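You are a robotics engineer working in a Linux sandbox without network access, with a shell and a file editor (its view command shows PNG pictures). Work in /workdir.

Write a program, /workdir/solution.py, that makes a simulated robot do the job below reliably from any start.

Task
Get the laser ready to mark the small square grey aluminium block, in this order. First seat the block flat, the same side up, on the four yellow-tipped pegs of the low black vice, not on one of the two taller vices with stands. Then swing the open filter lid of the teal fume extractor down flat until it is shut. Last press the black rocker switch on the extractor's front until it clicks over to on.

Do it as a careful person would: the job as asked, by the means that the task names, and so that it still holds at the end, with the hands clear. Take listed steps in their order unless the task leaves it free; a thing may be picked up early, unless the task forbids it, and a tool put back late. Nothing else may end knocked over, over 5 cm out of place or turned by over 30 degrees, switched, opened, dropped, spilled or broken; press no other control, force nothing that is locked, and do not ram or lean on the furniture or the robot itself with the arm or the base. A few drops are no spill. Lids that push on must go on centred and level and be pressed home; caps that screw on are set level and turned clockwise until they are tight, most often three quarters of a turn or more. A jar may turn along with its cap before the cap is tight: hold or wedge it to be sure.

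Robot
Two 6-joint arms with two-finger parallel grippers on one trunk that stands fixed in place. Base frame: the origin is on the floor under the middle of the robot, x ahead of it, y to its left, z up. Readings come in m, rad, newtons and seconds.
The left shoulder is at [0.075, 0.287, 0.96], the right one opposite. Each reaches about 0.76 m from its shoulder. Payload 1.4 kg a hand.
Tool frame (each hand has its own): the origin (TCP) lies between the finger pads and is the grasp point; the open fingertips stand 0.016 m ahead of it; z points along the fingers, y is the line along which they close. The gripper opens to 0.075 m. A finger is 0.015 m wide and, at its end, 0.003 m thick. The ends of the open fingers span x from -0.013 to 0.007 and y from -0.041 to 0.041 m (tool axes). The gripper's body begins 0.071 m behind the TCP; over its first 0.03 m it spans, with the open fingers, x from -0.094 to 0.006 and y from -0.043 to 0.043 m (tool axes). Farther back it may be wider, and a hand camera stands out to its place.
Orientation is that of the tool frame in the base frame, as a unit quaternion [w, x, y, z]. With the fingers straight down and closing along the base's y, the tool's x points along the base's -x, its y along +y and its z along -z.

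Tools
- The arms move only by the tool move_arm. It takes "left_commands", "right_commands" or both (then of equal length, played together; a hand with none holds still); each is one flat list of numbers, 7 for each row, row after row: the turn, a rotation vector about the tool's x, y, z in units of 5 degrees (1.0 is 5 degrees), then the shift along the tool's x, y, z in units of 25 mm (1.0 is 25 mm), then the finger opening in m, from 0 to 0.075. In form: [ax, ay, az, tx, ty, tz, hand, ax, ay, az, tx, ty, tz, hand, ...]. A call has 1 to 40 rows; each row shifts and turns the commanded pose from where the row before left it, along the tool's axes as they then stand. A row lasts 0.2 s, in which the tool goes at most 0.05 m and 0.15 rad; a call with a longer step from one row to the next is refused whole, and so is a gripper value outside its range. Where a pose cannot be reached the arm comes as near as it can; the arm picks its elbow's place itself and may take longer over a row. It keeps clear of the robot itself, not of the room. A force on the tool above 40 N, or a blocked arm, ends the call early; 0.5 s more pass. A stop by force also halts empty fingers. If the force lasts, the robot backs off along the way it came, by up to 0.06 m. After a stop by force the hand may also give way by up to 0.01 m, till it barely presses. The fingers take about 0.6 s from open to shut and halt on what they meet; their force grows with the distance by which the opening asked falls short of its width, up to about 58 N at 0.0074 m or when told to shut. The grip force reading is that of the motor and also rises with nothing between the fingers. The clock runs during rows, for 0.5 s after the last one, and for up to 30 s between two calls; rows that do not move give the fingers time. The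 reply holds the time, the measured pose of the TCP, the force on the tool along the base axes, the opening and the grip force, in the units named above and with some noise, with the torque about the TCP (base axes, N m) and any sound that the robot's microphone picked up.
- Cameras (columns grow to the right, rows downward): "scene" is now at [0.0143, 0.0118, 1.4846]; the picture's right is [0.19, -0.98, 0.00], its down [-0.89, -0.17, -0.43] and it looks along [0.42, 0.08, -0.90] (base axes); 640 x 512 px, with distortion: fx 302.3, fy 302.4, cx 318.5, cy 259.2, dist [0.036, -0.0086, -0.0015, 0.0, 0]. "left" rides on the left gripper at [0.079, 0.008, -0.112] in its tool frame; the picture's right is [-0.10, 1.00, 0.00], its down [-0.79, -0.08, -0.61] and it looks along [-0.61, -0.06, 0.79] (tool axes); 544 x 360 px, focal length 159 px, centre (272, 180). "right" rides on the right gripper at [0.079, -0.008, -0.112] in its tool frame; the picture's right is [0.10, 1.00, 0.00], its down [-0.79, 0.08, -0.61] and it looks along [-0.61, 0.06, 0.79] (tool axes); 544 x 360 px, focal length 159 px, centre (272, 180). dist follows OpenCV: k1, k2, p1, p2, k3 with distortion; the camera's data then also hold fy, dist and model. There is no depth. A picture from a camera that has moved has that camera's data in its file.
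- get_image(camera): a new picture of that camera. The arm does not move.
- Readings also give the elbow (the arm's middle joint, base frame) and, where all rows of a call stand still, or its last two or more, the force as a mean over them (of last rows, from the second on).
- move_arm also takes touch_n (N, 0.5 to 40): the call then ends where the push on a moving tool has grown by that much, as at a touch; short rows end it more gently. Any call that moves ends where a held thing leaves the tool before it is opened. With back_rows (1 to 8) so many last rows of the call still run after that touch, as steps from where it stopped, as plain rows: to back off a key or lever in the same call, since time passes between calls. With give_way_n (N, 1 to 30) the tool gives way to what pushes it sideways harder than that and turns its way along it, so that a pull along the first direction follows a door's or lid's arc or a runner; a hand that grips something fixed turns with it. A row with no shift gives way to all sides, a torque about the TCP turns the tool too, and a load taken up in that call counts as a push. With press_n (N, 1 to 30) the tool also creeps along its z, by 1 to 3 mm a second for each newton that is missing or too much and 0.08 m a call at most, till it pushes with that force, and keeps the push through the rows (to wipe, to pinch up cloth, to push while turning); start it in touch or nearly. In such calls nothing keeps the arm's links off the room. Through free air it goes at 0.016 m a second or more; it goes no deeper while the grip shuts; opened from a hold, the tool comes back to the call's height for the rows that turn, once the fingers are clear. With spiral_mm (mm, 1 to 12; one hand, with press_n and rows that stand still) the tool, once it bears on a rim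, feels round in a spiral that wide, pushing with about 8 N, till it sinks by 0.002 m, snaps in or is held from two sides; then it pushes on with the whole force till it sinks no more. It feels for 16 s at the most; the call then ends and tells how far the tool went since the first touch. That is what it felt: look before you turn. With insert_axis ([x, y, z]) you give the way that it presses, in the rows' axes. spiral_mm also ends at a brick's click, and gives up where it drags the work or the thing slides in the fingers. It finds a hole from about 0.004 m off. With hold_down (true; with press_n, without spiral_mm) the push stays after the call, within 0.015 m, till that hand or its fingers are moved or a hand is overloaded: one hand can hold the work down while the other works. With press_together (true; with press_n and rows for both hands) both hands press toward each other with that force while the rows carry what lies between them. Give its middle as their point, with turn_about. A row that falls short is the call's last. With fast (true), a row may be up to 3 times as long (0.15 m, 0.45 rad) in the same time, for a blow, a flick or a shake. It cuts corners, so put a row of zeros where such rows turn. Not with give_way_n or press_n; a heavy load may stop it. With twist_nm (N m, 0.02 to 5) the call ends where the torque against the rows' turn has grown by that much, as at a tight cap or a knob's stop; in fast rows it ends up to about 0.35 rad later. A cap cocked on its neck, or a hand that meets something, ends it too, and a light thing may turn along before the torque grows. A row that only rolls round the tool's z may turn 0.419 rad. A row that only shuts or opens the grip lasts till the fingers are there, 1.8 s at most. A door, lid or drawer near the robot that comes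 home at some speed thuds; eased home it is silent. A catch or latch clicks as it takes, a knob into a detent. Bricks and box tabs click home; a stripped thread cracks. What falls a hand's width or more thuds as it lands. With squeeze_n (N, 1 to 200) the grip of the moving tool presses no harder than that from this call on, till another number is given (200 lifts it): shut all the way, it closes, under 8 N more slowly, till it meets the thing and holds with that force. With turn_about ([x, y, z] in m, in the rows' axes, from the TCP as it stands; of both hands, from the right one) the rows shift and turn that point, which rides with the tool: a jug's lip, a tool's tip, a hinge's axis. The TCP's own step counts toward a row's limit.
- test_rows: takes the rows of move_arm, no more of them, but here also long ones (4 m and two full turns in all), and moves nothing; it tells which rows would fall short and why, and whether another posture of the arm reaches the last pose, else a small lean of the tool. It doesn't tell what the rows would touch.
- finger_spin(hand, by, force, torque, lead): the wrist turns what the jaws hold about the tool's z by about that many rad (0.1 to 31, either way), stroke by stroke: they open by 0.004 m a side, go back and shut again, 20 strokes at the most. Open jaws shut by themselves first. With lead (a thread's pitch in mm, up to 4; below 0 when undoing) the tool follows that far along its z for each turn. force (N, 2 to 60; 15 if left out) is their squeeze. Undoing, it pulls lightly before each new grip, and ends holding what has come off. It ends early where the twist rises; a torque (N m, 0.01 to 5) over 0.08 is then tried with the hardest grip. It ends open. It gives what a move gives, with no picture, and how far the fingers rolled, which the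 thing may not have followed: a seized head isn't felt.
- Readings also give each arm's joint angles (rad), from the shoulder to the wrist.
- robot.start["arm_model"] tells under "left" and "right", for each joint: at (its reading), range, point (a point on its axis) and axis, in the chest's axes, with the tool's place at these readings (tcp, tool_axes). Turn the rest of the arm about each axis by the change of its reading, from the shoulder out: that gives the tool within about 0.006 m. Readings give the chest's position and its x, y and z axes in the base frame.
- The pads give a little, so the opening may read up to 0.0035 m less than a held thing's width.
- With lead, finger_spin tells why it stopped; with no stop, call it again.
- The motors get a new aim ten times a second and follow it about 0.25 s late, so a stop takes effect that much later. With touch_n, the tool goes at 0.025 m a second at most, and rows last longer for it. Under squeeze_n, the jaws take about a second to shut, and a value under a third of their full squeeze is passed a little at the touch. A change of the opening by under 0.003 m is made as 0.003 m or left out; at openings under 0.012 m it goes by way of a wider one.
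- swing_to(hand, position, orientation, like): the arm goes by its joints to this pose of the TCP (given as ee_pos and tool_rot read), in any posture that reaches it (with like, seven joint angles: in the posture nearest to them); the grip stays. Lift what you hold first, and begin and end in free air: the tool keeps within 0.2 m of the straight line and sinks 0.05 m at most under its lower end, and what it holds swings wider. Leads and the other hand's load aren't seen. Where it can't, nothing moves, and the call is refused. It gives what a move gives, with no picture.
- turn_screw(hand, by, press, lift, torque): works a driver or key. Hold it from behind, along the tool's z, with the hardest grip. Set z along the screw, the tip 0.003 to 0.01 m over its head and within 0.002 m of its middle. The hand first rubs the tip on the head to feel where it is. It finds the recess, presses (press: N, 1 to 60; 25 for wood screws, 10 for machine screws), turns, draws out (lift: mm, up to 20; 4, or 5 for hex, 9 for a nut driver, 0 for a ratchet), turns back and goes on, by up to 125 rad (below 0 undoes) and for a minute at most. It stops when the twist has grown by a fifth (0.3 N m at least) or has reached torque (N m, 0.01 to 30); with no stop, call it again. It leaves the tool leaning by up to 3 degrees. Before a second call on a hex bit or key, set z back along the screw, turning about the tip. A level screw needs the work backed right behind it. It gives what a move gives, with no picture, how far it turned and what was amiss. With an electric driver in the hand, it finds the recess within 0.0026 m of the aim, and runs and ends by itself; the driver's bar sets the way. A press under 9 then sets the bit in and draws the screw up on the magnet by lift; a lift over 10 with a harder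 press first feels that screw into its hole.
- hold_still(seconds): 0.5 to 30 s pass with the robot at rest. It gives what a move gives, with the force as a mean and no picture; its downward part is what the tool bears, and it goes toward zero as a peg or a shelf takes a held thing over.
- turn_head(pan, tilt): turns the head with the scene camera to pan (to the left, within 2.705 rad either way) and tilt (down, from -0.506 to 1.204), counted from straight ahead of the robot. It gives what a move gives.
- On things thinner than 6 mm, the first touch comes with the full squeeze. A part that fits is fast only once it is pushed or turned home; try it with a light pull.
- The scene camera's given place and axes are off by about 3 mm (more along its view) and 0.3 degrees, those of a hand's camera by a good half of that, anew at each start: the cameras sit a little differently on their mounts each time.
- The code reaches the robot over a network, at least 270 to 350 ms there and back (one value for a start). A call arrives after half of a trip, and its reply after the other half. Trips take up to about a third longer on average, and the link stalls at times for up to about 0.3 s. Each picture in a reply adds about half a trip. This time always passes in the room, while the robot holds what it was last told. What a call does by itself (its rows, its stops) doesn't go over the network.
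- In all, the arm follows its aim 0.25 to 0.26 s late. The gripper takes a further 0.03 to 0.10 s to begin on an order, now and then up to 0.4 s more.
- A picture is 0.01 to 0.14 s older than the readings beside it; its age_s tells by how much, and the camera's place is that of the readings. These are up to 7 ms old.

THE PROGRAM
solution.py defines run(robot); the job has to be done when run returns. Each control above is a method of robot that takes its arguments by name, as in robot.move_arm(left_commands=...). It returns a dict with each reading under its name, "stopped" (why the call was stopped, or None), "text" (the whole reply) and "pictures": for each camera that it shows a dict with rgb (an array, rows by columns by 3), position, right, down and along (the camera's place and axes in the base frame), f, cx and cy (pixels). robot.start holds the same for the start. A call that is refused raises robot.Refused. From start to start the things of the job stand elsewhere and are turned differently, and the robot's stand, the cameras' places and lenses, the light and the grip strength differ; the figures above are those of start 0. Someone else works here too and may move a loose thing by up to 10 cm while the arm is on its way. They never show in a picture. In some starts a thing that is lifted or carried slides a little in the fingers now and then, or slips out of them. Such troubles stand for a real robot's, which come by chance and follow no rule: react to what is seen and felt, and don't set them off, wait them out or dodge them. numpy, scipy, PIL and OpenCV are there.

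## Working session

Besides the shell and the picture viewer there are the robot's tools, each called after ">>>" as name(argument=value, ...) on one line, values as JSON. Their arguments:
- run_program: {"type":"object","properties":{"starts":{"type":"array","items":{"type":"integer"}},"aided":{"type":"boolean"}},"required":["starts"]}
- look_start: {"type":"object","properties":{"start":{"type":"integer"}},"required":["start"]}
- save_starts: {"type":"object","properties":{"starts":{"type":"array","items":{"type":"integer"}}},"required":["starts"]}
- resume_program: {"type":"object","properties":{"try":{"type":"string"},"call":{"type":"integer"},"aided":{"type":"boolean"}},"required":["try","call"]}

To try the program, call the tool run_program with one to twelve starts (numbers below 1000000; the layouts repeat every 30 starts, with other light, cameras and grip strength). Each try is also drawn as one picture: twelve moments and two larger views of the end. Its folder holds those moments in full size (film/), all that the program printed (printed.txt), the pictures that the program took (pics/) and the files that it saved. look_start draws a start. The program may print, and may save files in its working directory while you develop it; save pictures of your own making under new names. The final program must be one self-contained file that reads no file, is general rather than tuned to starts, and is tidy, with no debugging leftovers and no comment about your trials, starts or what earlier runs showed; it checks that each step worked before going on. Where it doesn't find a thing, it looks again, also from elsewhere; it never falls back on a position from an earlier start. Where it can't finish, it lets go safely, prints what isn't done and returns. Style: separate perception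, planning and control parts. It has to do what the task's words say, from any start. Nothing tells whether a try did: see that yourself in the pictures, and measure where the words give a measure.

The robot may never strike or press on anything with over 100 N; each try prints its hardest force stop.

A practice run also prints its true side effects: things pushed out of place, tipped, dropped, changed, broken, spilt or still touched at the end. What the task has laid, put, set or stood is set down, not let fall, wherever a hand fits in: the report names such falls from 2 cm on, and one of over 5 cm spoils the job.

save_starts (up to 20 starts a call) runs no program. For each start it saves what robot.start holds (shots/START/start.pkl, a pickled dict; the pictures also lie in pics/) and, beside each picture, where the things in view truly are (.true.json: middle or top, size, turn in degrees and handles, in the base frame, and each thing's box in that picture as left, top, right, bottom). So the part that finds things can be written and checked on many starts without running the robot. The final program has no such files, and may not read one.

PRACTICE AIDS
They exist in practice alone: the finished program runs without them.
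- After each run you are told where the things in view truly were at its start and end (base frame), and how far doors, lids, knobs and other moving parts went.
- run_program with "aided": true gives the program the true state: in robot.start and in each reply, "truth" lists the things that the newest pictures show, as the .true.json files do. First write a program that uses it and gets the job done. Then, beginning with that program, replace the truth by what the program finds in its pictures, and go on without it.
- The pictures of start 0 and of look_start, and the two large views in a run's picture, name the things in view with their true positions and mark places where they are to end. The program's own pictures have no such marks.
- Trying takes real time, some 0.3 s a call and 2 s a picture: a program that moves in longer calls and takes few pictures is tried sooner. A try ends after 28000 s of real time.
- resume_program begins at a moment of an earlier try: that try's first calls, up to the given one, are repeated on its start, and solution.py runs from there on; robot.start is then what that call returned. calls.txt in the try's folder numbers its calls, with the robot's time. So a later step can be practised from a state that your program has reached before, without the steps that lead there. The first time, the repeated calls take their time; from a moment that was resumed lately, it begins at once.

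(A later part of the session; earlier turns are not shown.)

```bash
cd /workdir; cat src/30_plan.py src/40_control.py
```

```text
# =============================================================================
# Planning: poses and paths that keep clear of the room
# =============================================================================

GRIP_POINT = vec(0, 0, 0.008)
GRIP_RISE = 0.0045
RELEASE_OPENING = 0.056
APPROACH = 0.045
SEAT_SLOPE = 0.5
PART_MARGINS = dict(zip(PART_NAMES, (0.008, 0.008, 0.006, 0.005, 0.004, 0.003, 0, 0)))
DICE = np.random.default_rng(1)


def pointing(yaw, pitch, roll=0):
    """Tool axes with the fingers leaning ahead from straight down by pitch; all in rad."""
    pitch = np.asarray(pitch, float)
    lean = pose(turn=np.stack([0 * pitch, np.pi - pitch, 0 * pitch], -1))
    return upright(0, 0, 0, yaw) @ lean @ upright(0, 0, 0, roll)


def aimed(axes, point, tool_point):
    """The tool pose with these axes that brings a point of the tool to a point of the room."""
    return pose(point) @ axes @ pose(-np.asarray(tool_point))


class Space:
    """The room as one arm meets it."""

    def __init__(self, kinematics, boxes, heading, other_arm, opening, load):
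        self.kinematics, self.heading, self.opening, self.load = kinematics, heading, opening, load
        self.boxes = boxes + TRUNK
        self.other_centres, self.other_radii = map(np.concatenate, zip(*other_arm.values()))

    def opened(self, opening):
        """The same for an empty hand with this opening."""
        space = copy(self)
        space.opening, space.load = opening, None
        return space

    def beside(self, box):
        """The same with one more thing in it."""
        space = copy(self)
        space.boxes = self.boxes + [box]
        return space

    def gaps(self, joints):
        """How much room each ball of the arm has; the balls make the last axis."""
        parts = self.kinematics.parts(joints, self.opening)
        centres = np.concatenate([centres for centres, _ in parts.values()], -2)
        radii = np.concatenate([radii + PART_MARGINS[name] for name, (_, radii) in parts.items()])
        if self.load is not None:
            corners = place(self.load, grid(*np.outer(BLOCK_HALF - 0.003, (-1, 0, 1))))
            centres = np.concatenate([centres, place(self.kinematics.tool(np.nan_to_num(joints)), corners)], -2)
            radii = np.r_[radii, np.full(len(corners), 0.003)]
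        nearest = distances(self.boxes, centres).min(-1)
        for centre, radius in zip(self.other_centres[:26], self.other_radii):
            nearest = np.minimum(nearest, np.linalg.norm(centres - centre, axis=-1) - radius - 0.03)
        shoulder = origin(self.kinematics.mount)
        own_base = np.linalg.norm(centres - shoulder, axis=-1) - 0.06
        own_base[..., :4] = 1
        return np.minimum(nearest, own_base) - radii

    def room(self, joints):
        """The least gap; negative also where the joints can't go."""
        return np.where(self.kinematics.slack(joints) > 0.02, self.gaps(joints).min(-1), -1)

    def cramp(self, tools):
        """A cost for each pose that grows as the arm nears things or its joints' stops."""
        joints = self.kinematics.solve(tools)
        slack = self.kinematics.slack(joints)
        costs = np.full(slack.shape, np.inf)
        able = slack > 0.05
        if able.any():
            space = self.opened(self.opening[able]) if np.ndim(self.opening) else self
            gaps = space.gaps(joints[able])
            costs[able] = np.exp(-gaps.clip(-0.1) / 0.004).sum(-1) + 3 * np.exp(-slack[able] / 0.08)
        return costs

    def route(self, start, goal, margin):
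        """Joint angles to pass through, ending with the goal; None if no way is found."""
        ends = vec(start, goal)
        room_at_ends = self.room(ends) - 0.002

        def length(*stops):
            return np.linalg.norm(np.diff(stops, axis=0) * (1, 1, 1, 0.6, 0.6, 0.3), axis=1).sum()

        def free(first, second):
            steps = np.linspace(first, second, 2 + int(length(first, second) / 0.03))
            away = np.abs(steps[:, None] - ends).max(-1)
            return np.all(self.room(steps) >= np.minimum(margin, (room_at_ends + 0.06 * away).min(1)))

        if free(start, goal):
            return [goal]
        for scatter in (0.1, 0.2, 0.4, 0.8):
            vias = DICE.normal(start + DICE.random((400, 1)) * (goal - start), scatter)
            vias = sorted(vias[self.room(vias) >= margin], key=lambda via: length(start, via, goal))[:50]
            pairs = product([via for via in vias if free(start, via)],
                            [via for via in vias if free(via, goal)])
            for first, second in sorted(pairs, key=lambda pair: length(start, *pair, goal))[:40]:
                if free(first, second):
                    return [first, goal] if first is second else [first, second, goal]
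        return None


def resting_poses(space, joints, eye, sights):
    """Roomy poses, best first, in which the arm doesn't hide the sights from the eye."""
    swing, reach, height, pitch = grid(np.radians(spread(130, 10)), (0.14, 0.18, 0.23, 0.28),
                                       (1.0, 1.06, 1.12), np.radians([0, 25])).T
    shoulder = origin(space.kinematics.mount)
    points = np.c_[shoulder[0] + reach * np.cos(swing), shoulder[1] + reach * np.sin(swing), height]
    tools = pose(points) @ pointing(swing, pitch)
    angles = space.kinematics.solve(tools)
    roomy = (space.room(angles) > 0.04) & (space.kinematics.slack(angles) > 0.15)
    tools, angles = tools[roomy], angles[roomy]
    centres, radii = (np.concatenate(column, axis) for column, axis in zip(
        zip(*space.kinematics.parts(angles, FULL_OPENING).values()), (-2, 0)))
    rays = (sights - eye) / np.linalg.norm(sights - eye, axis=1, keepdims=True)
    off_ray = np.linalg.norm(np.cross((centres - eye)[:, :, None], rays), axis=-1)
    hidden = (off_ray < radii[:, None] + 0.015).any(1).mean(1)
    return tools[np.argsort(8 * hidden + np.linalg.norm(angles - joints, axis=1) / 3)]


def viewpoints(space, point, distance):
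    """Roomy poses from which the hand's camera sees a point past the fingertips; each
    differs from those before it."""
    turn, pitch, further = grid(np.radians(spread(75, 15)), np.radians([15, 25, 35, 45, 55]),
                                (0, 0.03, 0.06)).T
    sight = np.outer(distance + further, (0.45, 0, 1))
    tools = aimed(pointing(space.heading + turn, pitch), point, sight)
    room = space.room(space.kinematics.solve(tools))
    costs = turn ** 2 + 2 * (pitch - 0.6) ** 2 + 5 * further + 40 * (0.04 - room).clip(0)
    costs[room < 0.015] = np.inf
    while np.isfinite(costs.min()):
        best = costs.argmin()
        yield tools[best]
        costs[(np.abs(turn - turn[best]) < 0.4) & (np.abs(pitch - pitch[best]) < 0.25)] = np.inf


def grip_pose(yaw, pitch, setback=0, aside=0):
    """The tool in the block's frame, by so much short of its middle and to the left of it."""
    return (upright(0, 0, 0, yaw) @ upright(-setback, aside, GRIP_RISE, 0) @ pointing(0, pitch)
            @ pose(-GRIP_POINT))


def backed_off(tools, distance, slope):
    """Tool poses drawn up and back from where they point; slope counts from the vertical."""
    slope = np.asarray(slope)[..., None]
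    back = np.cross((0, 0, 1), tools[..., :3, 1])
    return shifted(tools, distance * (back * np.sin(slope) + vec(0, 0, 1) * np.cos(slope)))


def cramp_on_way(space, tools, slope):
    """The cost of some tool poses together with that of the way in."""
    return sum(space.cramp(backed_off(tools, distance, slope)) for distance in (0, 0.02, APPROACH))


# tool: its pose in the block's frame. slope: of the way in and out.
Grip = namedtuple('Grip', 'cost tool opening slope')


def best_grip(space, block, seat):
    """How to take the block so that there is room both where it lies and at its seat."""
    pitches = np.radians(np.arange(10, 71, 5))
    sides = np.arange(4)[:, None] * np.pi / 2
    at_seat = cramp_on_way(space.opened(RELEASE_OPENING), seat @ grip_pose(sides, pitches), SEAT_SLOPE)
    at_seat = at_seat.min(0).clip(0, 1000)
    low, high = vec((-np.pi, pitches[0], 0, -0.008, 0.05, 0.2),
                    (np.pi, pitches[-1], 0.015, 0.008, 0.066, 1.25))

    def merit(rows, _):
        yaw, pitch, setback, aside, opening, slope = rows.clip(low, high).T
        tools = grip_pose(yaw, pitch, setback, aside)
        pads = PAD_POINTS + vec(1, -1)[:, None, None, None] * np.outer(opening, (0, 0.5, 0))[:, None]
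        play = distances(BLOCK.solids, place(tools, pads)).min((-2, -1))
        askew = wrapped(yaw, np.pi / 2)
        sideways = wrapped(yaw + yaw_of(block) - space.heading)
        return -(cramp_on_way(space.opened(opening), block @ tools, slope) + np.interp(pitch, pitches, at_seat)
                 + 6 * np.exp(-play / 0.003).sum(0) + 25 * askew ** 2 + 2 * (setback / 0.015) ** 2
                 + (aside / 0.01) ** 2 + 2 * (pitch - 0.5) ** 2 + sideways ** 2 + (slope - 0.4) ** 2)

    candidates = grid(wrapped(np.add.outer(sides, (-0.2, 0, 0.2)).ravel()), pitches, (0, 0.013),
                      (-0.005, 0, 0.005), (0.056,), (0.4, 1.0))
    summits, merits = climb(merit, candidates, np.diag([0.06, 0.05, 0.003, 0.002, 0.003, 0.15]), range(6), 10)
    yaw, pitch, setback, aside, opening, slope = summits[0].clip(low, high)
    return Grip(-merits[0], grip_pose(yaw, pitch, setback, aside), opening, slope)


def aligned(frame, like):
    """A square thing's frame, turned by quarter turns to lie nearest to another."""
    return frame @ turned('z', 90 * round((yaw_of(like) - yaw_of(frame)) / (np.pi / 2)))


def squared_up(load):
    """The block's pose in the tool's axes once the closing fingers have centred it."""
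    across = max(np.vstack([load[:3, :2].T, -load[:3, :2].T]), key=lambda axis: axis[1])
    return pose(origin(load) * (1, 0, 1), np.cross(across, (0, 1, 0))) @ pose(-origin(load)) @ load


# tools: poses that bring the shut fingertips to some points. Its cost is that of cramp.
Push = namedtuple('Push', 'cost axes')


def best_push(legs, direction, weight):
    """Tool axes with which shut fingers have room at each leg, a pair of a space and a point for
    their tips, and on the way in. weight is how much it counts that they push stiffly."""
    def merit(rows, _):
        axes = pointing(*rows.T)
        tools = [(space, aimed(axes, point, FINGERTIP)) for space, point in legs]
        tools += [(tools[0][0], tools[0][1] @ pose((0, 0, -back))) for back in (0.02, APPROACH)]
        askew = 1 - axes[:, :3, :3] @ STIFFEST @ direction
        return -(sum(space.cramp(tool) for space, tool in tools) + weight * askew)

    candidates = grid(legs[0][0].heading + np.radians(spread(45, 15)), np.radians(np.arange(0, 91, 15)),
                      np.radians(spread(120, 20)))
    summits, merits = climb(merit, candidates, np.diag([0.1, 0.1, 0.15]), range(5), 8, 30)
    return Push(-merits[0], pointing(*summits[0]))


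# =============================================================================
# Control: the arms and the cameras
# =============================================================================

class Link:
    """The connection to the robot, with its newest readings."""

    def __init__(self, robot):
        self.robot, self.readings = robot, robot.start
        self.clicks = 0

    def call(self, tool, **arguments):
        reply = getattr(self.robot, tool)(**arguments)
        if 'left_ee_pos' in reply:
            self.readings = reply
        self.clicks += 'click' in str(reply.get('heard'))
        return reply


class Arm:
    """One arm. Its methods speak of where the tool truly is, as far as that is known."""

    def __init__(self, link, hand):
        self.link, self.hand = link, hand
        self.as_read = Kinematics(hand, link.readings)
        self.model = Kinematics(hand, link.readings)
        self.camera = HandCamera(self.model, self.joints)
        self.aim = self.reading
        self.opening = float(np.clip(self.width, 0, FULL_OPENING))
        self.lead = np.zeros(6)
        self.load = None
        self.resting = False

    @property
    def joints(self):
        return np.delete(vec(*self.link.readings[self.hand + '_joint angles']), 2)

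    @property
    def reading(self):
        w, x, y, z = self.link.readings[self.hand + '_tool_rot']
        return pose(self.link.readings[self.hand + '_ee_pos'], Rotation.from_quat([x, y, z, w]).as_rotvec())

    @property
    def width(self):
        return self.link.readings[self.hand + '_opening']

    @property
    def tool(self):
        return self.model.tool(self.joints)

    @property
    def tip(self):
        return place(self.tool, FINGERTIP)

    def parts(self):
        return self.model.parts(self.joints, self.width)

    def joints_for(self, tool):
        joints = self.model.solve(tool)
        if np.any(self.model.slack(joints) < 0):
            raise Trouble('the %s arm cannot reach the pose that is needed' % self.hand)
        return joints

    def play(self, aims, **options):
        """Send the commanded pose through these poses, one a row. False if it was stopped."""
        for first in range(0, len(aims), 40):
            rows = []
            for aim in aims[first:first + 40]:
                rows += [*(turn_between(self.aim, aim) / np.radians(5)),
                         *(origin(inverse(self.aim) @ aim) / 0.025), self.opening]
                self.aim = aim
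            commands = {self.hand + '_commands': [float(value) for value in rows]}
            if self.link.call('move_arm', **commands, **options)['stopped']:
                self.aim = self.reading
                return False
        return True

    def glide(self, joints, step=0.025, **options):
        """Send the motors' aim through these joint angles, at most step metres a row."""
        aims = [self.aim]
        for aim in self.as_read.tool(vec(*joints)):
            aims += list(line_between(aims[-1], aim, step, 5 * step))
        return self.play(aims[1:], **options)

    def follow(self, route, step=0.025):
        """Go along a route through free air, with a short halt at each corner."""
        stops, dense = [self.joints, *route], []
        for start, end in zip(stops, stops[1:]):
            probes = self.model.tool(np.linspace(start, end, 9))
            travel = np.sum([gap_between(*pair) for pair in zip(probes, probes[1:])], 0)
            dense += [*np.linspace(start, end, 2 + int(max(travel[0], travel[1] / 5) / step * 1.15))[1:], end]
        self.lead = np.zeros(6)
        went = self.glide(dense, step)
        miss, turn = gap_between(self.tool, self.model.tool(route[-1]))
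        return went and miss < 0.02 and turn < 0.1

    def slide_to(self, tool):
        """Go straight to a pose."""
        self.lead = np.zeros(6)
        self.glide(self.joints_for(line_between(self.tool, tool, 0.008, 0.04)), 0.016)

    def creep_to(self, tool, step=0.004, within=0.002):
        """Go straight to a pose in short moves, learning on the way by how much the aim has to
        lead the soft joints. Gives the distance by which the pose was missed."""
        goals = self.joints_for(line_between(self.tool, tool, step, 5 * step))
        for count, goal in enumerate([*goals, goals[-1], goals[-1]], 1):
            self.glide([goal + self.lead])
            self.lead = (self.lead + 0.5 * (goal - self.joints)).clip(-0.025, 0.025)
            if count >= len(goals) and gap_between(self.tool, tool)[0] < within:
                break
        return gap_between(self.tool, tool)[0]

    def push(self, tool, way, force):
        """Aim so far beyond a pose that the fingertips, if held up there, push that way with
        this force. The next aim will make up for any drift across that way."""
        goal = self.joints_for(tool)
        self.glide([goal + self.lead + self.model.lead(goal, way * force)] * 2, 0.006)
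        level = shifted(tool, way * (way @ (origin(self.tool) - origin(tool))))
        self.lead = (self.lead + 0.6 * (self.joints_for(level) - self.joints)).clip(-0.05, 0.05)

    def grip(self, opening):
        self.opening = opening
        self.play([self.aim] * 3)


class Eyes:
    """Takes pictures and has them read."""

    BALL_SKIN = vec(*(way / np.linalg.norm(way) for way in grid(*[(-1, 0, 1)] * 3) if way.any()))

    def __init__(self, link, arms, scene):
        self.link, self.arms, self.scene = link, arms, scene
        self.head_place = vec(*link.readings['pictures']['scene']['position'])
        self.station_pan = None

    def view(self, camera):
        view = View(self.link.call('get_image', camera=camera)['pictures'][camera])
        for arm in self.arms:
            own = arm.hand == camera
            for name, (centres, radii) in arm.as_read.parts(arm.joints, arm.width).items():
                if not (own and name == 'camera'):
                    skin = centres[:, None] + self.BALL_SKIN * (radii[:, None, None] + (0.001 if own else 0.01))
                    view.blank(place(inverse(view.frame), skin.reshape(-1, 3)))
        return view

    def from_head(self, pan, tilt):
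        self.link.call('turn_head', pan=float(np.clip(pan, -2.7, 2.7)), tilt=float(np.clip(tilt, -0.5, 1.2)))
        view = self.view('scene')
        return Survey(self.scene, view, Placement(view.frame, doubt(0.003, 0.004, 0.3, 0.3)))

    def from_hand(self, arm):
        view = self.view(arm.hand)
        arm.camera.move_to(arm.joints, inverse(arm.reading) @ view.frame)
        carried = [box.placed(arm.tool @ arm.load) for box in BLOCK.solids if arm.load is not None]
        return Survey(self.scene, view, arm.camera, carried)
```

```bash
cd /workdir; cat src/45_crew.py src/50_block.py src/60_lid.py src/70_switch.py src/90_run.py; cat x_sw.py x_ext.py mk.sh build.sh dev_tail.py devhook.py
```

```text
HEAD_TILT = 0.9
HEAD_SWEEP = ((0, 0), (0.45, -0.1), (-0.45, -0.1), (0, 0.2), (1.0, 0), (-1.0, 0))


class Crew:
    """Arms, eyes and what is known of the room, working together."""

    def __init__(self, robot):
        self.link = Link(robot)
        self.scene = Scene()
        self.arms = [Arm(self.link, hand) for hand in ('left', 'right')]
        self.eyes = Eyes(self.link, self.arms, self.scene)
        self.survey = None

    def other(self, arm):
        return self.arms[arm is self.arms[0]]

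    def space(self, arm, *without):
        return Space(arm.model, self.scene.solids(without), yaw_of(self.scene.frame(STATION)),
                     self.other(arm).parts(), max(arm.opening, arm.width), arm.load)

    def travel(self, arm, tool, margin):
        """Go to a pose through free air. False if there is no way."""
        goal = arm.model.solve(tool)
        route = arm.model.slack(goal) > 0 and self.space(arm).route(arm.joints, goal, margin)
        if not route:
            return False
        arm.resting = False
        if not arm.follow(route):
            raise Trouble('the %s arm met something on its way' % arm.hand)
        return True

    def rest(self, *arms):
        """Draw arms back to where they neither touch nor hide anything."""
        sights = place(self.scene.frame(STATION),
                       grid((-0.15, -0.05, 0.05), np.arange(-0.42, 0.35, 0.04), (0.02,)))
        for arm in (arm for arm in arms if not arm.resting):
            tools = resting_poses(self.space(arm), arm.joints, self.eyes.head_place, sights)
            if not any(self.travel(arm, tool, 0.03) for tool in tools[:6]):
                raise Trouble('there is no free way back for the %s arm' % arm.hand)
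            arm.resting = True

    def head_surveys(self):
        """Readings of the head's picture: toward the station first, then all round."""
        pan = self.link.readings['head pan, tilt'][0]
        if self.eyes.station_pan is not None:
            pan = self.eyes.station_pan
        for more_pan, more_tilt in HEAD_SWEEP:
            yield self.eyes.from_head(pan + more_pan, HEAD_TILT + more_tilt)

    def find_station(self):
        self.scene.forget(STATION)
        if not any(survey.find(STATION) for survey in self.head_surveys()):
            raise Trouble('the laser station is nowhere to be seen')
        frame = self.scene.frame(STATION)
        self.scene.note(STATION, Placement(frame, doubt(1e-4, 1e-4, 0.01, 0.01)))
        self.eyes.station_pan = np.arctan2(frame[1, 3] - 0.1, frame[0, 3])

    def scan(self, *kinds):
        """Look round with the head, the arms out of the way. Gives the things not found."""
        self.rest(*self.arms)
        for survey in self.head_surveys():
            kinds = [kind for kind in kinds if not (survey.oriented and survey.find(kind))]
            if not kinds:
                break
        return kinds

    def get_bearings(self):
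        self.find_station()
        self.rest(*self.arms)
        self.find_station()
        for kind in self.scan(EXTRACTOR, VICE):
            raise Trouble('could not find the ' + kind.name)

    def look(self, arm, *kinds):
        """Take a picture with the hand. True if it shows all of these things."""
        survey = self.eyes.from_hand(arm)
        found = all([survey.track(kind) or survey.oriented and survey.find(kind) for kind in kinds])
        if arm.load is not None:
            arm.load = survey.held_block(arm.load)
        self.survey = survey
        survey.close()
        return found

    def inspect(self, arm, point, *kinds, distance=0.1, tries=3):
        """Look at a point from one side after another until these things are seen."""
        tools = viewpoints(self.space(arm), point, distance)
        return any(self.travel(arm, tool, 0.025) and self.look(arm, *kinds)
                   for tool in islice(tools, tries))


# =============================================================================
# Step 1: the block
# =============================================================================

def seat_of(scene):
    return scene.frame(VICE) @ pose((0, 0, BLOCK_HALF[2]))


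def lies_at(block, wanted, within, degrees):
    distance, angle = gap_between(aligned(block, wanted), wanted)
    return distance < within and angle < np.radians(degrees)


def holds_block(arm):
    return abs(arm.width - 2 * BLOCK_HALF[0]) < 0.004


def plan_grip(crew, arm):
    return best_grip(crew.space(arm, 'block'), crew.scene.frame(BLOCK), seat_of(crew.scene))


def find_block(crew):
    """Get a close look at the block, wherever it now lies. Gives the arm that suits it."""
    scene = crew.scene
    for _ in range(5):
        if scene.knows(BLOCK) or not crew.scan(BLOCK):
            expected = scene.frame(BLOCK)
            arm = min(crew.arms, key=lambda arm: plan_grip(crew, arm).cost)
            crew.rest(crew.other(arm))
            if not crew.inspect(arm, origin(expected), BLOCK):
                scene.forget(BLOCK)
            elif lies_at(scene.frame(BLOCK), expected, 0.015, 46):
                return arm
    raise Trouble('could not find the aluminium block')


def close_in(crew, arm, grip):
    """Bring the open fingers round the block, by sight. False if it isn't where it was."""
    planned = crew.scene.frame(BLOCK)

    def sighted_tool():
        if crew.look(arm, BLOCK) and lies_at(crew.scene.frame(BLOCK), planned, 0.008, 10):
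            return aligned(crew.scene.frame(BLOCK), planned) @ grip.tool

    for distance in (0.022, 0):
        tool = sighted_tool()
        if tool is None:
            return False
        miss = arm.creep_to(backed_off(tool, distance, grip.slope), 0.004, 0.0015 if distance else 0.003)
    if miss > 0.005:
        # A fingertip stands on the rim of a narrow gap: feel for the gap to either side.
        for aside in (-0.003, 0.003, 0):
            arm.glide([arm.joints_for(tool @ pose((0, aside, 0)))] * 2, 0.002)
        miss = gap_between(arm.tool, tool)[0]
    return miss < 0.005 and sighted_tool() is not None


def pick_up(crew, arm):
    """True if the block is in the hand and lifted."""
    grip = plan_grip(crew, arm)
    hover = backed_off(crew.scene.frame(BLOCK) @ grip.tool, APPROACH, grip.slope)
    arm.opening = grip.opening
    if grip.cost > 100 or not crew.travel(arm, hover, 0.012):
        crew.scene.forget(BLOCK)
        return False
    if close_in(crew, arm, grip):
        arm.grip(0)
        if holds_block(arm):
            arm.load = squared_up(inverse(arm.tool) @ crew.scene.frame(BLOCK))
            crew.scene.forget(BLOCK)
        else:
            arm.grip(grip.opening)
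    arm.slide_to(hover)
    return arm.load is not None


def lower_block(crew, arm):
    """Lower the block from above the vice, by sight. True if it then rests on the pegs."""
    def sighted_seat(within, degrees):
        if crew.look(arm, VICE) and holds_block(arm):
            seat = aligned(seat_of(crew.scene), arm.tool @ arm.load)
            return seat if lies_at(arm.tool @ arm.load, seat, within, degrees) else None

    for height, step, within in ((0.006, 0.004, 0.002), (-0.001, 0.0025, 0.003)):
        seat = sighted_seat(0.035, 10)
        if seat is None:
            return False
        arm.creep_to(shifted(seat, (0, 0, height)) @ inverse(arm.load), step, within)
    return sighted_seat(0.004, 6) is not None


def put_down(crew, arm):
    """Set the block on the pegs and let go, unless it gets lost on the way."""
    for _ in range(4):
        if not holds_block(arm):
            arm.load, arm.opening = None, RELEASE_OPENING
            return
        tools = seat_of(crew.scene) @ upright(0, 0, 0, np.arange(4) * np.pi / 2) @ inverse(arm.load)
        tool = tools[cramp_on_way(crew.space(arm).opened(RELEASE_OPENING), tools, SEAT_SLOPE).argmin()]
        if not crew.travel(arm, shifted(tool, (0, 0, 0.022)), 0.012):
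            break
        if lower_block(crew, arm):
            crew.scene.note(BLOCK, Placement(arm.tool @ arm.load, doubt(0.002, 0.002, 2, 2)))
            arm.grip(RELEASE_OPENING)
            arm.load = None
            arm.slide_to(backed_off(arm.tool, APPROACH, SEAT_SLOPE))
            return
    raise Trouble('the block could not be brought onto the pegs')


def seat_block(crew):
    for _ in range(8):
        arm = find_block(crew)
        if lies_at(crew.scene.frame(BLOCK), seat_of(crew.scene), 0.004, 8):
            return
        if pick_up(crew, arm):
            put_down(crew, arm)
    raise Trouble('the block could not be seated')


# =============================================================================
# Step 2: the lid
# =============================================================================

MOST_FORCE = 32
STANDOFF = 0.06
NEARLY_SHUT = np.radians(10)


def lid_point(extractor, angle, standoff):
    return place(lid_frame(extractor, angle), LID_GRIP + (0, 0, standoff))


def angle_under(extractor, tip):
    """The angle that the lid has if the fingertips lie on it."""
    ends = vec(place(inverse(extractor), tip), LID_GRIP + (0, 0, 0.003)) - HINGE
    return np.subtract(*np.arctan2(ends[:, 2], ends[:, 1]))


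def plan_stroke(crew, arm):
    """The angle to push the lid to next, and how. It is swung from the side, where there is
    little room, and then pressed home from above."""
    start, extractor = crew.scene.lid_angle, crew.scene.frame(EXTRACTOR)
    space = crew.space(arm, 'lid').opened(0)

    def stroke(end):
        legs = [(space.beside(LID_SOLID.placed(lid_frame(extractor, angle))), lid_point(extractor, angle, 0.01))
                for angle in np.linspace(start, end, 3)]
        push = best_push(legs, vec(0, 0, -1), 0 if end else 80)
        return push._replace(cost=push.cost + 10 * end), end

    ends = (NEARLY_SHUT, start / 2) if start > 2.5 * NEARLY_SHUT else (0,)
    return min(map(stroke, ends), key=lambda plan: plan[0].cost)


def see_lid(crew, arm):
    """Bring the lid's angle up to date: from where the hand is, else from further off."""
    def angle_seen():
        return crew.survey.lid_angle()

    angle = angle_seen() if crew.look(arm, EXTRACTOR) else None
    if angle is None and crew.inspect(arm, lid_point(crew.scene.frame(EXTRACTOR), 0, 0), EXTRACTOR):
        angle = angle_seen()
    if angle is None:
        raise Trouble('could not see the filter lid')
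    crew.scene.lid_angle = angle


def reach_to(crew, arm, axes, point_of):
    """Bring the shut fingertips, by sight, to a point that goes with the extractor's frame.
    False if they haven't got there."""
    def tool(back):
        return aimed(axes, point_of(crew.scene.frame(EXTRACTOR)), FINGERTIP + (0, 0, back))

    arm.opening = 0
    planned = crew.scene.frame(EXTRACTOR)
    if not crew.travel(arm, tool(STANDOFF), 0.012):
        return False
    for back in (0.03, 0):
        if not (crew.look(arm, EXTRACTOR) and lies_at(crew.scene.frame(EXTRACTOR), planned, 0.01, 5)):
            return False
        miss = arm.creep_to(tool(back), 0.005)
    return miss < 0.003


def draw_back(arm):
    arm.slide_to(arm.tool @ pose((0, 0, -STANDOFF)))


def swing_lid(crew, arm, axes, end):
    """Push the lid round its hinge, no harder than it takes, to an angle or until its catch clicks."""
    scene, clicks, force = crew.scene, crew.link.clicks, 0
    extractor = scene.frame(EXTRACTOR)
    angle = angle_under(extractor, arm.tip)
    while force <= MOST_FORCE and crew.link.clicks == clicks and not (end and angle < end + 0.1):
        before, goal = angle, max(angle - 0.25, end)
        arm.push(aimed(axes, lid_point(extractor, goal, 0.003), FINGERTIP),
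                 -lid_frame(extractor, goal)[:3, 2], force)
        angle = angle_under(extractor, arm.tip)
        if np.linalg.norm(arm.tip - lid_point(extractor, angle, 0.003)) > 0.012:
            break
        if angle > before - 0.06:
            force += 2 + force / 6
    scene.lid_angle = np.clip(angle, 0, scene.lid_angle)


def shut_lid(crew):
    scene, clicks = crew.scene, crew.link.clicks
    crew.rest(*crew.arms)
    arm = min(crew.arms, key=lambda arm: plan_stroke(crew, arm)[0].cost)
    crew.inspect(arm, lid_point(scene.frame(EXTRACTOR), 0, 0), EXTRACTOR, distance=0.12)
    for _ in range(7):
        see_lid(crew, arm)
        if crew.link.clicks > clicks and scene.lid_angle < NEARLY_SHUT:
            scene.lid_angle = 0
            return
        push, end = plan_stroke(crew, arm)
        if reach_to(crew, arm, push.axes, lambda frame: lid_point(frame, scene.lid_angle, 0.01)):
            swing_lid(crew, arm, push.axes, end)
        draw_back(arm)
    raise Trouble('the filter lid did not click shut')


# =============================================================================
# Step 3: the switch
# =============================================================================

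def plan_press(crew, arm):
    extractor = crew.scene.frame(EXTRACTOR)
    return best_push([(crew.space(arm).opened(0), place(extractor, ROCKER_TOP - (0.004, 0, 0)))],
                     extractor[:3, 0], 40)


def press_rocker(crew, arm, axes, point):
    """Press ever harder on a point of the extractor's front. True if the rocker clicks over;
    False as soon as the fingertips slip or the extractor gives way."""
    extractor, clicks = crew.scene.frame(EXTRACTOR), crew.link.clicks
    tool = aimed(axes, place(extractor, point), FINGERTIP)
    arm.creep_to(tool, 0.003, 0.004)
    force = 1
    while force <= MOST_FORCE and crew.link.clicks == clicks:
        arm.push(tool, extractor[:3, :3] @ ROCKER_WAY, force)
        depth, aside, rise = place(inverse(extractor), arm.tip) - point
        if depth > 0.008 or np.hypot(aside, rise) > 0.005:
            break
        force += 1
    return crew.link.clicks > clicks


def switch_on(crew):
    arm = min(crew.arms, key=lambda arm: plan_press(crew, arm).cost + 3 * arm.resting)
    crew.rest(crew.other(arm))
    for rise in (0, 0.003):
        point = ROCKER_TOP + (0, 0, rise)
        axes = plan_press(crew, arm).axes
        clicked = (reach_to(crew, arm, axes, lambda frame: place(frame, point) - 0.006 * axes[:3, 2])
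                   and press_rocker(crew, arm, axes, point))
        draw_back(arm)
        if clicked:
            return
    raise Trouble('the rocker did not click over')


def run(robot):
    crew = Crew(robot)
    try:
        crew.get_bearings()
        seat_block(crew)
        crew.rest(*crew.arms)
    except Trouble as trouble:
        print('Not done:', trouble)

def run(robot):
    DEV['showtruth']=True
    crew=Crew(robot); crew.get_bearings(); crew.inspect(crew.arms[1], lid_point(crew.scene.frame(EXTRACTOR), 0, 0), EXTRACTOR, distance=0.12); switch_on(crew); crew.rest(*crew.arms)

def run(robot):
    crew=Crew(robot); crew.get_bearings(); shut_lid(crew); switch_on(crew); crew.rest(*crew.arms)
#!/bin/sh
cd /workdir; ./build.sh; cat sol.py $1 dev_tail.py > solution.py; python -m pyflakes sol.py 2>/dev/null; python -c "import sol"
#!/bin/sh
cd /workdir; cat src/[0-9]*.py > ${1:-sol.py}


# ---------------- DEV ----------------
import sys as _sys; _sys.path.insert(0, '/workdir')
import importlib, devhook; importlib.reload(devhook)
run = devhook.install(globals())
"""Development-only logging around the solution."""
import numpy as np, pickle, time, cv2, os, traceback, re, sys
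np.set_printoptions(precision=4, suppress=True, linewidth=220)
def install(G):
    g=type('g',(),G); L=dict(n=0,log=[],job=None,truth={},surveys=[])
    mm=lambda v:np.round(np.asarray(v)*1000,1); dg=lambda v:np.round(np.degrees(v),1)
    def wrap(cls,name,after=None,before=None):
        f=getattr(cls,name,None)
        if f is None: return
        def w(self,*a,**k):
            if before: before(self,*a,**k)
            r=f(self,*a,**k)
            if after: after(self,r,*a,**k)
            return r
        setattr(cls,name,w)
    def note_truth(r):
        for t in r.get('truth') or []: L['truth'][t['name']]=t
    def call(self,r,tool,**k):
        L['n']+=1; note_truth(r)
        L['log'].append(dict(r,tool=tool,args=k))
        snd=[l[:200] for l in r['text'].split('\n') if l.strip() and not re.match(r'(left|right)[_ ]|time_s|chest |head pan|taken|stops so far|hardest press|truth',l)] if tool!='get_image' else []
        if r.get('stopped') or snd: print('   !!',L['n'],tool,r.get('stopped'),snd)
    wrap(G['Link'],'call',call)
    def play(self,r,aims,**k):
        if L.get('quiet'): return
        D=np.linalg.inv(aims[-1])@self.reading; T=self.tool
        print(' %3d %s rows %d tool %s lag %s %s F %s w %.1f/%.0fN'%(L['n'],self.hand[0],len(aims),mm(T[:3,3]),mm(self.reading[:3,3]-aims[-1][:3,3]),dg(G['turn_between'](aims[-1],self.reading)),self.link.readings[self.hand+'_ft_force'],self.width*1000,self.link.readings[self.hand+'_finger_force']))
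    wrap(G['Arm'],'play',play)
    def crept(s,r,tool,*a,**k):
        L['quiet']=False; print(' %3d %s crept %d calls to %s miss %s %s F %s'%(L['n'],s.hand[0],L['n']-L['n0'],mm(tool[:3,3]),mm(s.tool[:3,3]-tool[:3,3]),dg(G['turn_between'](tool,s.tool)),s.link.readings[s.hand+'_ft_force']))
    wrap(G['Arm'],'creep_to',crept,lambda s,*a,**k:L.update(quiet=True,n0=L['n']))
    def pushed(s,r,tool,way,force):
        L['quiet']=False; E=L['crew'].scene.frame(G['EXTRACTOR']); t=''
        if L.get('showtruth'):
            x=s.link.call('get_image',camera=s.hand); t=[(t['name'][10:16],t['now']) for t in x.get('truth') or [] if t['name'] in('extractor filter lid','extractor switch')]
        print(' %3d %s push %.1f tipE %s aim off %s F %s %s'%(L['n'],s.hand[0],np.linalg.norm(force),mm(G['place'](np.linalg.inv(E),s.tip)),mm(s.aim[:3,3]-s.reading[:3,3]),s.link.readings.get(s.hand+'_ft_force'),t))
    wrap(G['Arm'],'push',pushed,lambda s,*a,**k:L.update(quiet=True))
    wrap(G['Crew'],'__init__',lambda s,*a:L.update(crew=s))
    wrap(G['Survey'],'lid_angle',lambda s,r:print('       lid seen',r if r is None else dg(r),[t['now'] for t in [L['truth'].get('extractor filter lid')] if t]))
    bp=G['best_push']
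    def best_push(*a,**k):
        r=bp(*a,**k); z=r.axes[:3,2]; yaw=np.arctan2(z[1],z[0]); pitch=np.arccos(-z[2])
        print('     push cost %.1f yaw %.0f pitch %.0f roll %.0f'%(r.cost,*np.degrees([yaw-a[0][0][0].heading,pitch,G['turn_between'](G['pointing'](yaw,pitch),r.axes)[2]]))); return r
    G['best_push']=best_push
    mo=G['match_outlines']
    def match(view,camera,targets,guesses,reaches):
        M=mo(view,camera,targets,guesses,reaches); L['match']=M
        C=np.linalg.inv(camera.posed(M.errors[0]))
        view.dbg=getattr(view,'dbg',{})
        for (p,e),er,su in zip(targets,M.errors[1:],M.supports): view.dbg[id(p)]=(e,C@p.posed(er),su)
        return M
    G['match_outlines']=match
    def sinit(self,r,scene,view,camera,*a):
        M=L.get('match'); view.id=str(L['n']); view.cam='scene' if any(view.distortion) else 'hand'; L['surveys'].append(view)
        if scene.knows(G['STATION']):
            sh=self.eye[:3,3]-camera.frame[:3,3]
            if hasattr(camera,'kinematics'): sh=(self.eye@np.linalg.inv(camera.mount))[:3,3]-(camera.frame@np.linalg.inv(camera.mount))[:3,3]
            print(' %3d PIC %s oriented %s sup %s len %s corr %s %s'%(L['n'],view.cam,self.oriented,np.round(M.supports,2),np.round(M.lengths),mm(sh),dg(G['turn_between'](camera.frame,self.eye))))
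    wrap(G['Survey'],'__init__',sinit)
    names={'aluminium block':'aluminium block','low vice':'flat peg vice pegs','fume extractor':'extractor switch','laser station':'white backing tile'}
    def fit(self,r,kind,placement):
        q,M=r; F=placement.posed(M.errors[-1]); L.setdefault('fits',[]).append((q,M.supports[-1],M.lengths[-1],F,placement))
    wrap(G['Survey'],'_fit',fit)
    def confirm(self,r,kind,placements,*a,**k):
        fits=sorted(L.pop('fits'),key=lambda f:-f[0]); q,su,ln,F,_=fits[0]; t=L['truth'].get(names.get(kind.name)); e=''
        for f in fits[1:]: self.view.dbg.pop(id(f[4]),None)
        if t:
            d=F[:2,3]-np.array(t.get('pivot',t.get('centre',t.get('top'))))[:2]
            if kind.name=='laser station': L['off']=d
            e='| off %s'%mm(d-L.get('off',0)*(kind.name!='laser station'))+(' yaw %.1f'%((np.degrees(G['yaw_of'](F))-t['yaw']+45)%90-45) if 'yaw' in t else '')
        print('       %s %s q %.2f sup %.2f len %.0f at %s yaw %.1f tilt %.1f %s %s'%('ok ' if r else 'NO ',kind.name,q,su,ln,mm(F[:3,3]),np.degrees(G['yaw_of'](F)),np.degrees(np.arccos(min(1,F[2,2]))),e,'next %s'%np.round([f[0] for f in fits[1:3]],2) if fits[1:] else ''))
    wrap(G['Survey'],'confirm',confirm)
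    for cls in [c for c in G.values() if isinstance(c,type) and c.__name__ in('Job','Crew','BlockStep','LidStep','SwitchStep')]:
        for name,f in list(vars(cls).items()):
            if callable(f) and not name.startswith('_') and name not in('other','space','seat','head_surveys','plan_grip','travel','look','rest'):
                wrap(cls,name,lambda s,r,*a,_n=name,**k:print('<-',_n,r if isinstance(r,(bool,float,np.floating,np.bool_,str)) else '') if r is not None else None,lambda s,*a,_n=name,**k:print('->',_n,'cpu %.1f'%time.process_time()))
    def wrapf(name):
        f=G.get(name)
        if f is None: return
        def w(*a,**k):
            print('->',name,'cpu %.1f'%time.process_time()); r=f(*a,**k)
            if r is not None: print('<-',name,r if isinstance(r,(bool,float,np.floating,np.bool_,str)) else getattr(r,'hand',''))
            return r
        G[name]=w
    for n in 'seat_block find_block close_in lower_block pick_up put_down is_seated shut_lid switch_on swing_lid press_lid press_rocker let_go'.split(): wrapf(n)
    bg=G['best_grip']
    def best_grip(*a,**k):
        r=bg(*a,**k); print('     grip cost %.1f pitch %.0f op %.0f slope %.0f'%(r.cost,np.degrees(np.arccos(-r.tool[2,2])),r.opening*1000,np.degrees(r.slope))); return r
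    G['best_grip']=best_grip
    qo=G['quality_of']
    def quality_of(*a,**k):
        L['q']=qo(*a,**k); return L['q']
    G['quality_of']=quality_of
    def held(self,r,load):
        M=L['match']; e=M.errors[-1]; t=L['truth'].get('aluminium block'); x=''
        if r is not load:
            B=self.eye@np.linalg.inv(self.camera.mount)@r; x='at %s tilt %.1f'%(mm(B[:3,3]),np.degrees(np.arccos(min(1,B[2,2]))))
            if t: x+=' | off %s'%mm(B[:3,3]-np.array(t['centre'])-np.r_[L.get('off',[0,0]),0])
        print('       held q %.2f sup %.2f len %.0f slid %s %s sd %s %s'%(L['q'],M.supports[-1],M.lengths[-1],mm(e[:3]),dg(e[3:]),mm(np.sqrt(M.covariances[-1].diagonal()))[[0,2,4]],x))
    wrap(G['Survey'],'held_block',held)
    wrap(G['Space'],'route',lambda s,r,a,b,m:print('     route',None if r is None else len(r),'room',mm(s.room(np.array([a,b])))))
    G['DEV']=L
    run=G['run']
    def logged(robot):
        L['log'].append(robot.start); note_truth(robot.start)
        out=sys.stdout; sys.stdout=open('dev.txt','w')
        try: run(robot)
        except Exception: traceback.print_exc(file=sys.stdout)
        finally:
            print('END cpu %.1f'%time.process_time()); sys.stdout.close(); sys.stdout=out
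            print(''.join(open('dev.txt').readlines()[-2:])[-200:])
            pickle.dump(L['log'],open('log.pkl','wb'))
            pickle.dump([(v.id,v.cam,v.clear,[(tuple(e),F,s) for e,F,s in getattr(v,'dbg',{}).values()]) for v in L['surveys']],open('fits.pkl','wb'))
    return logged
```

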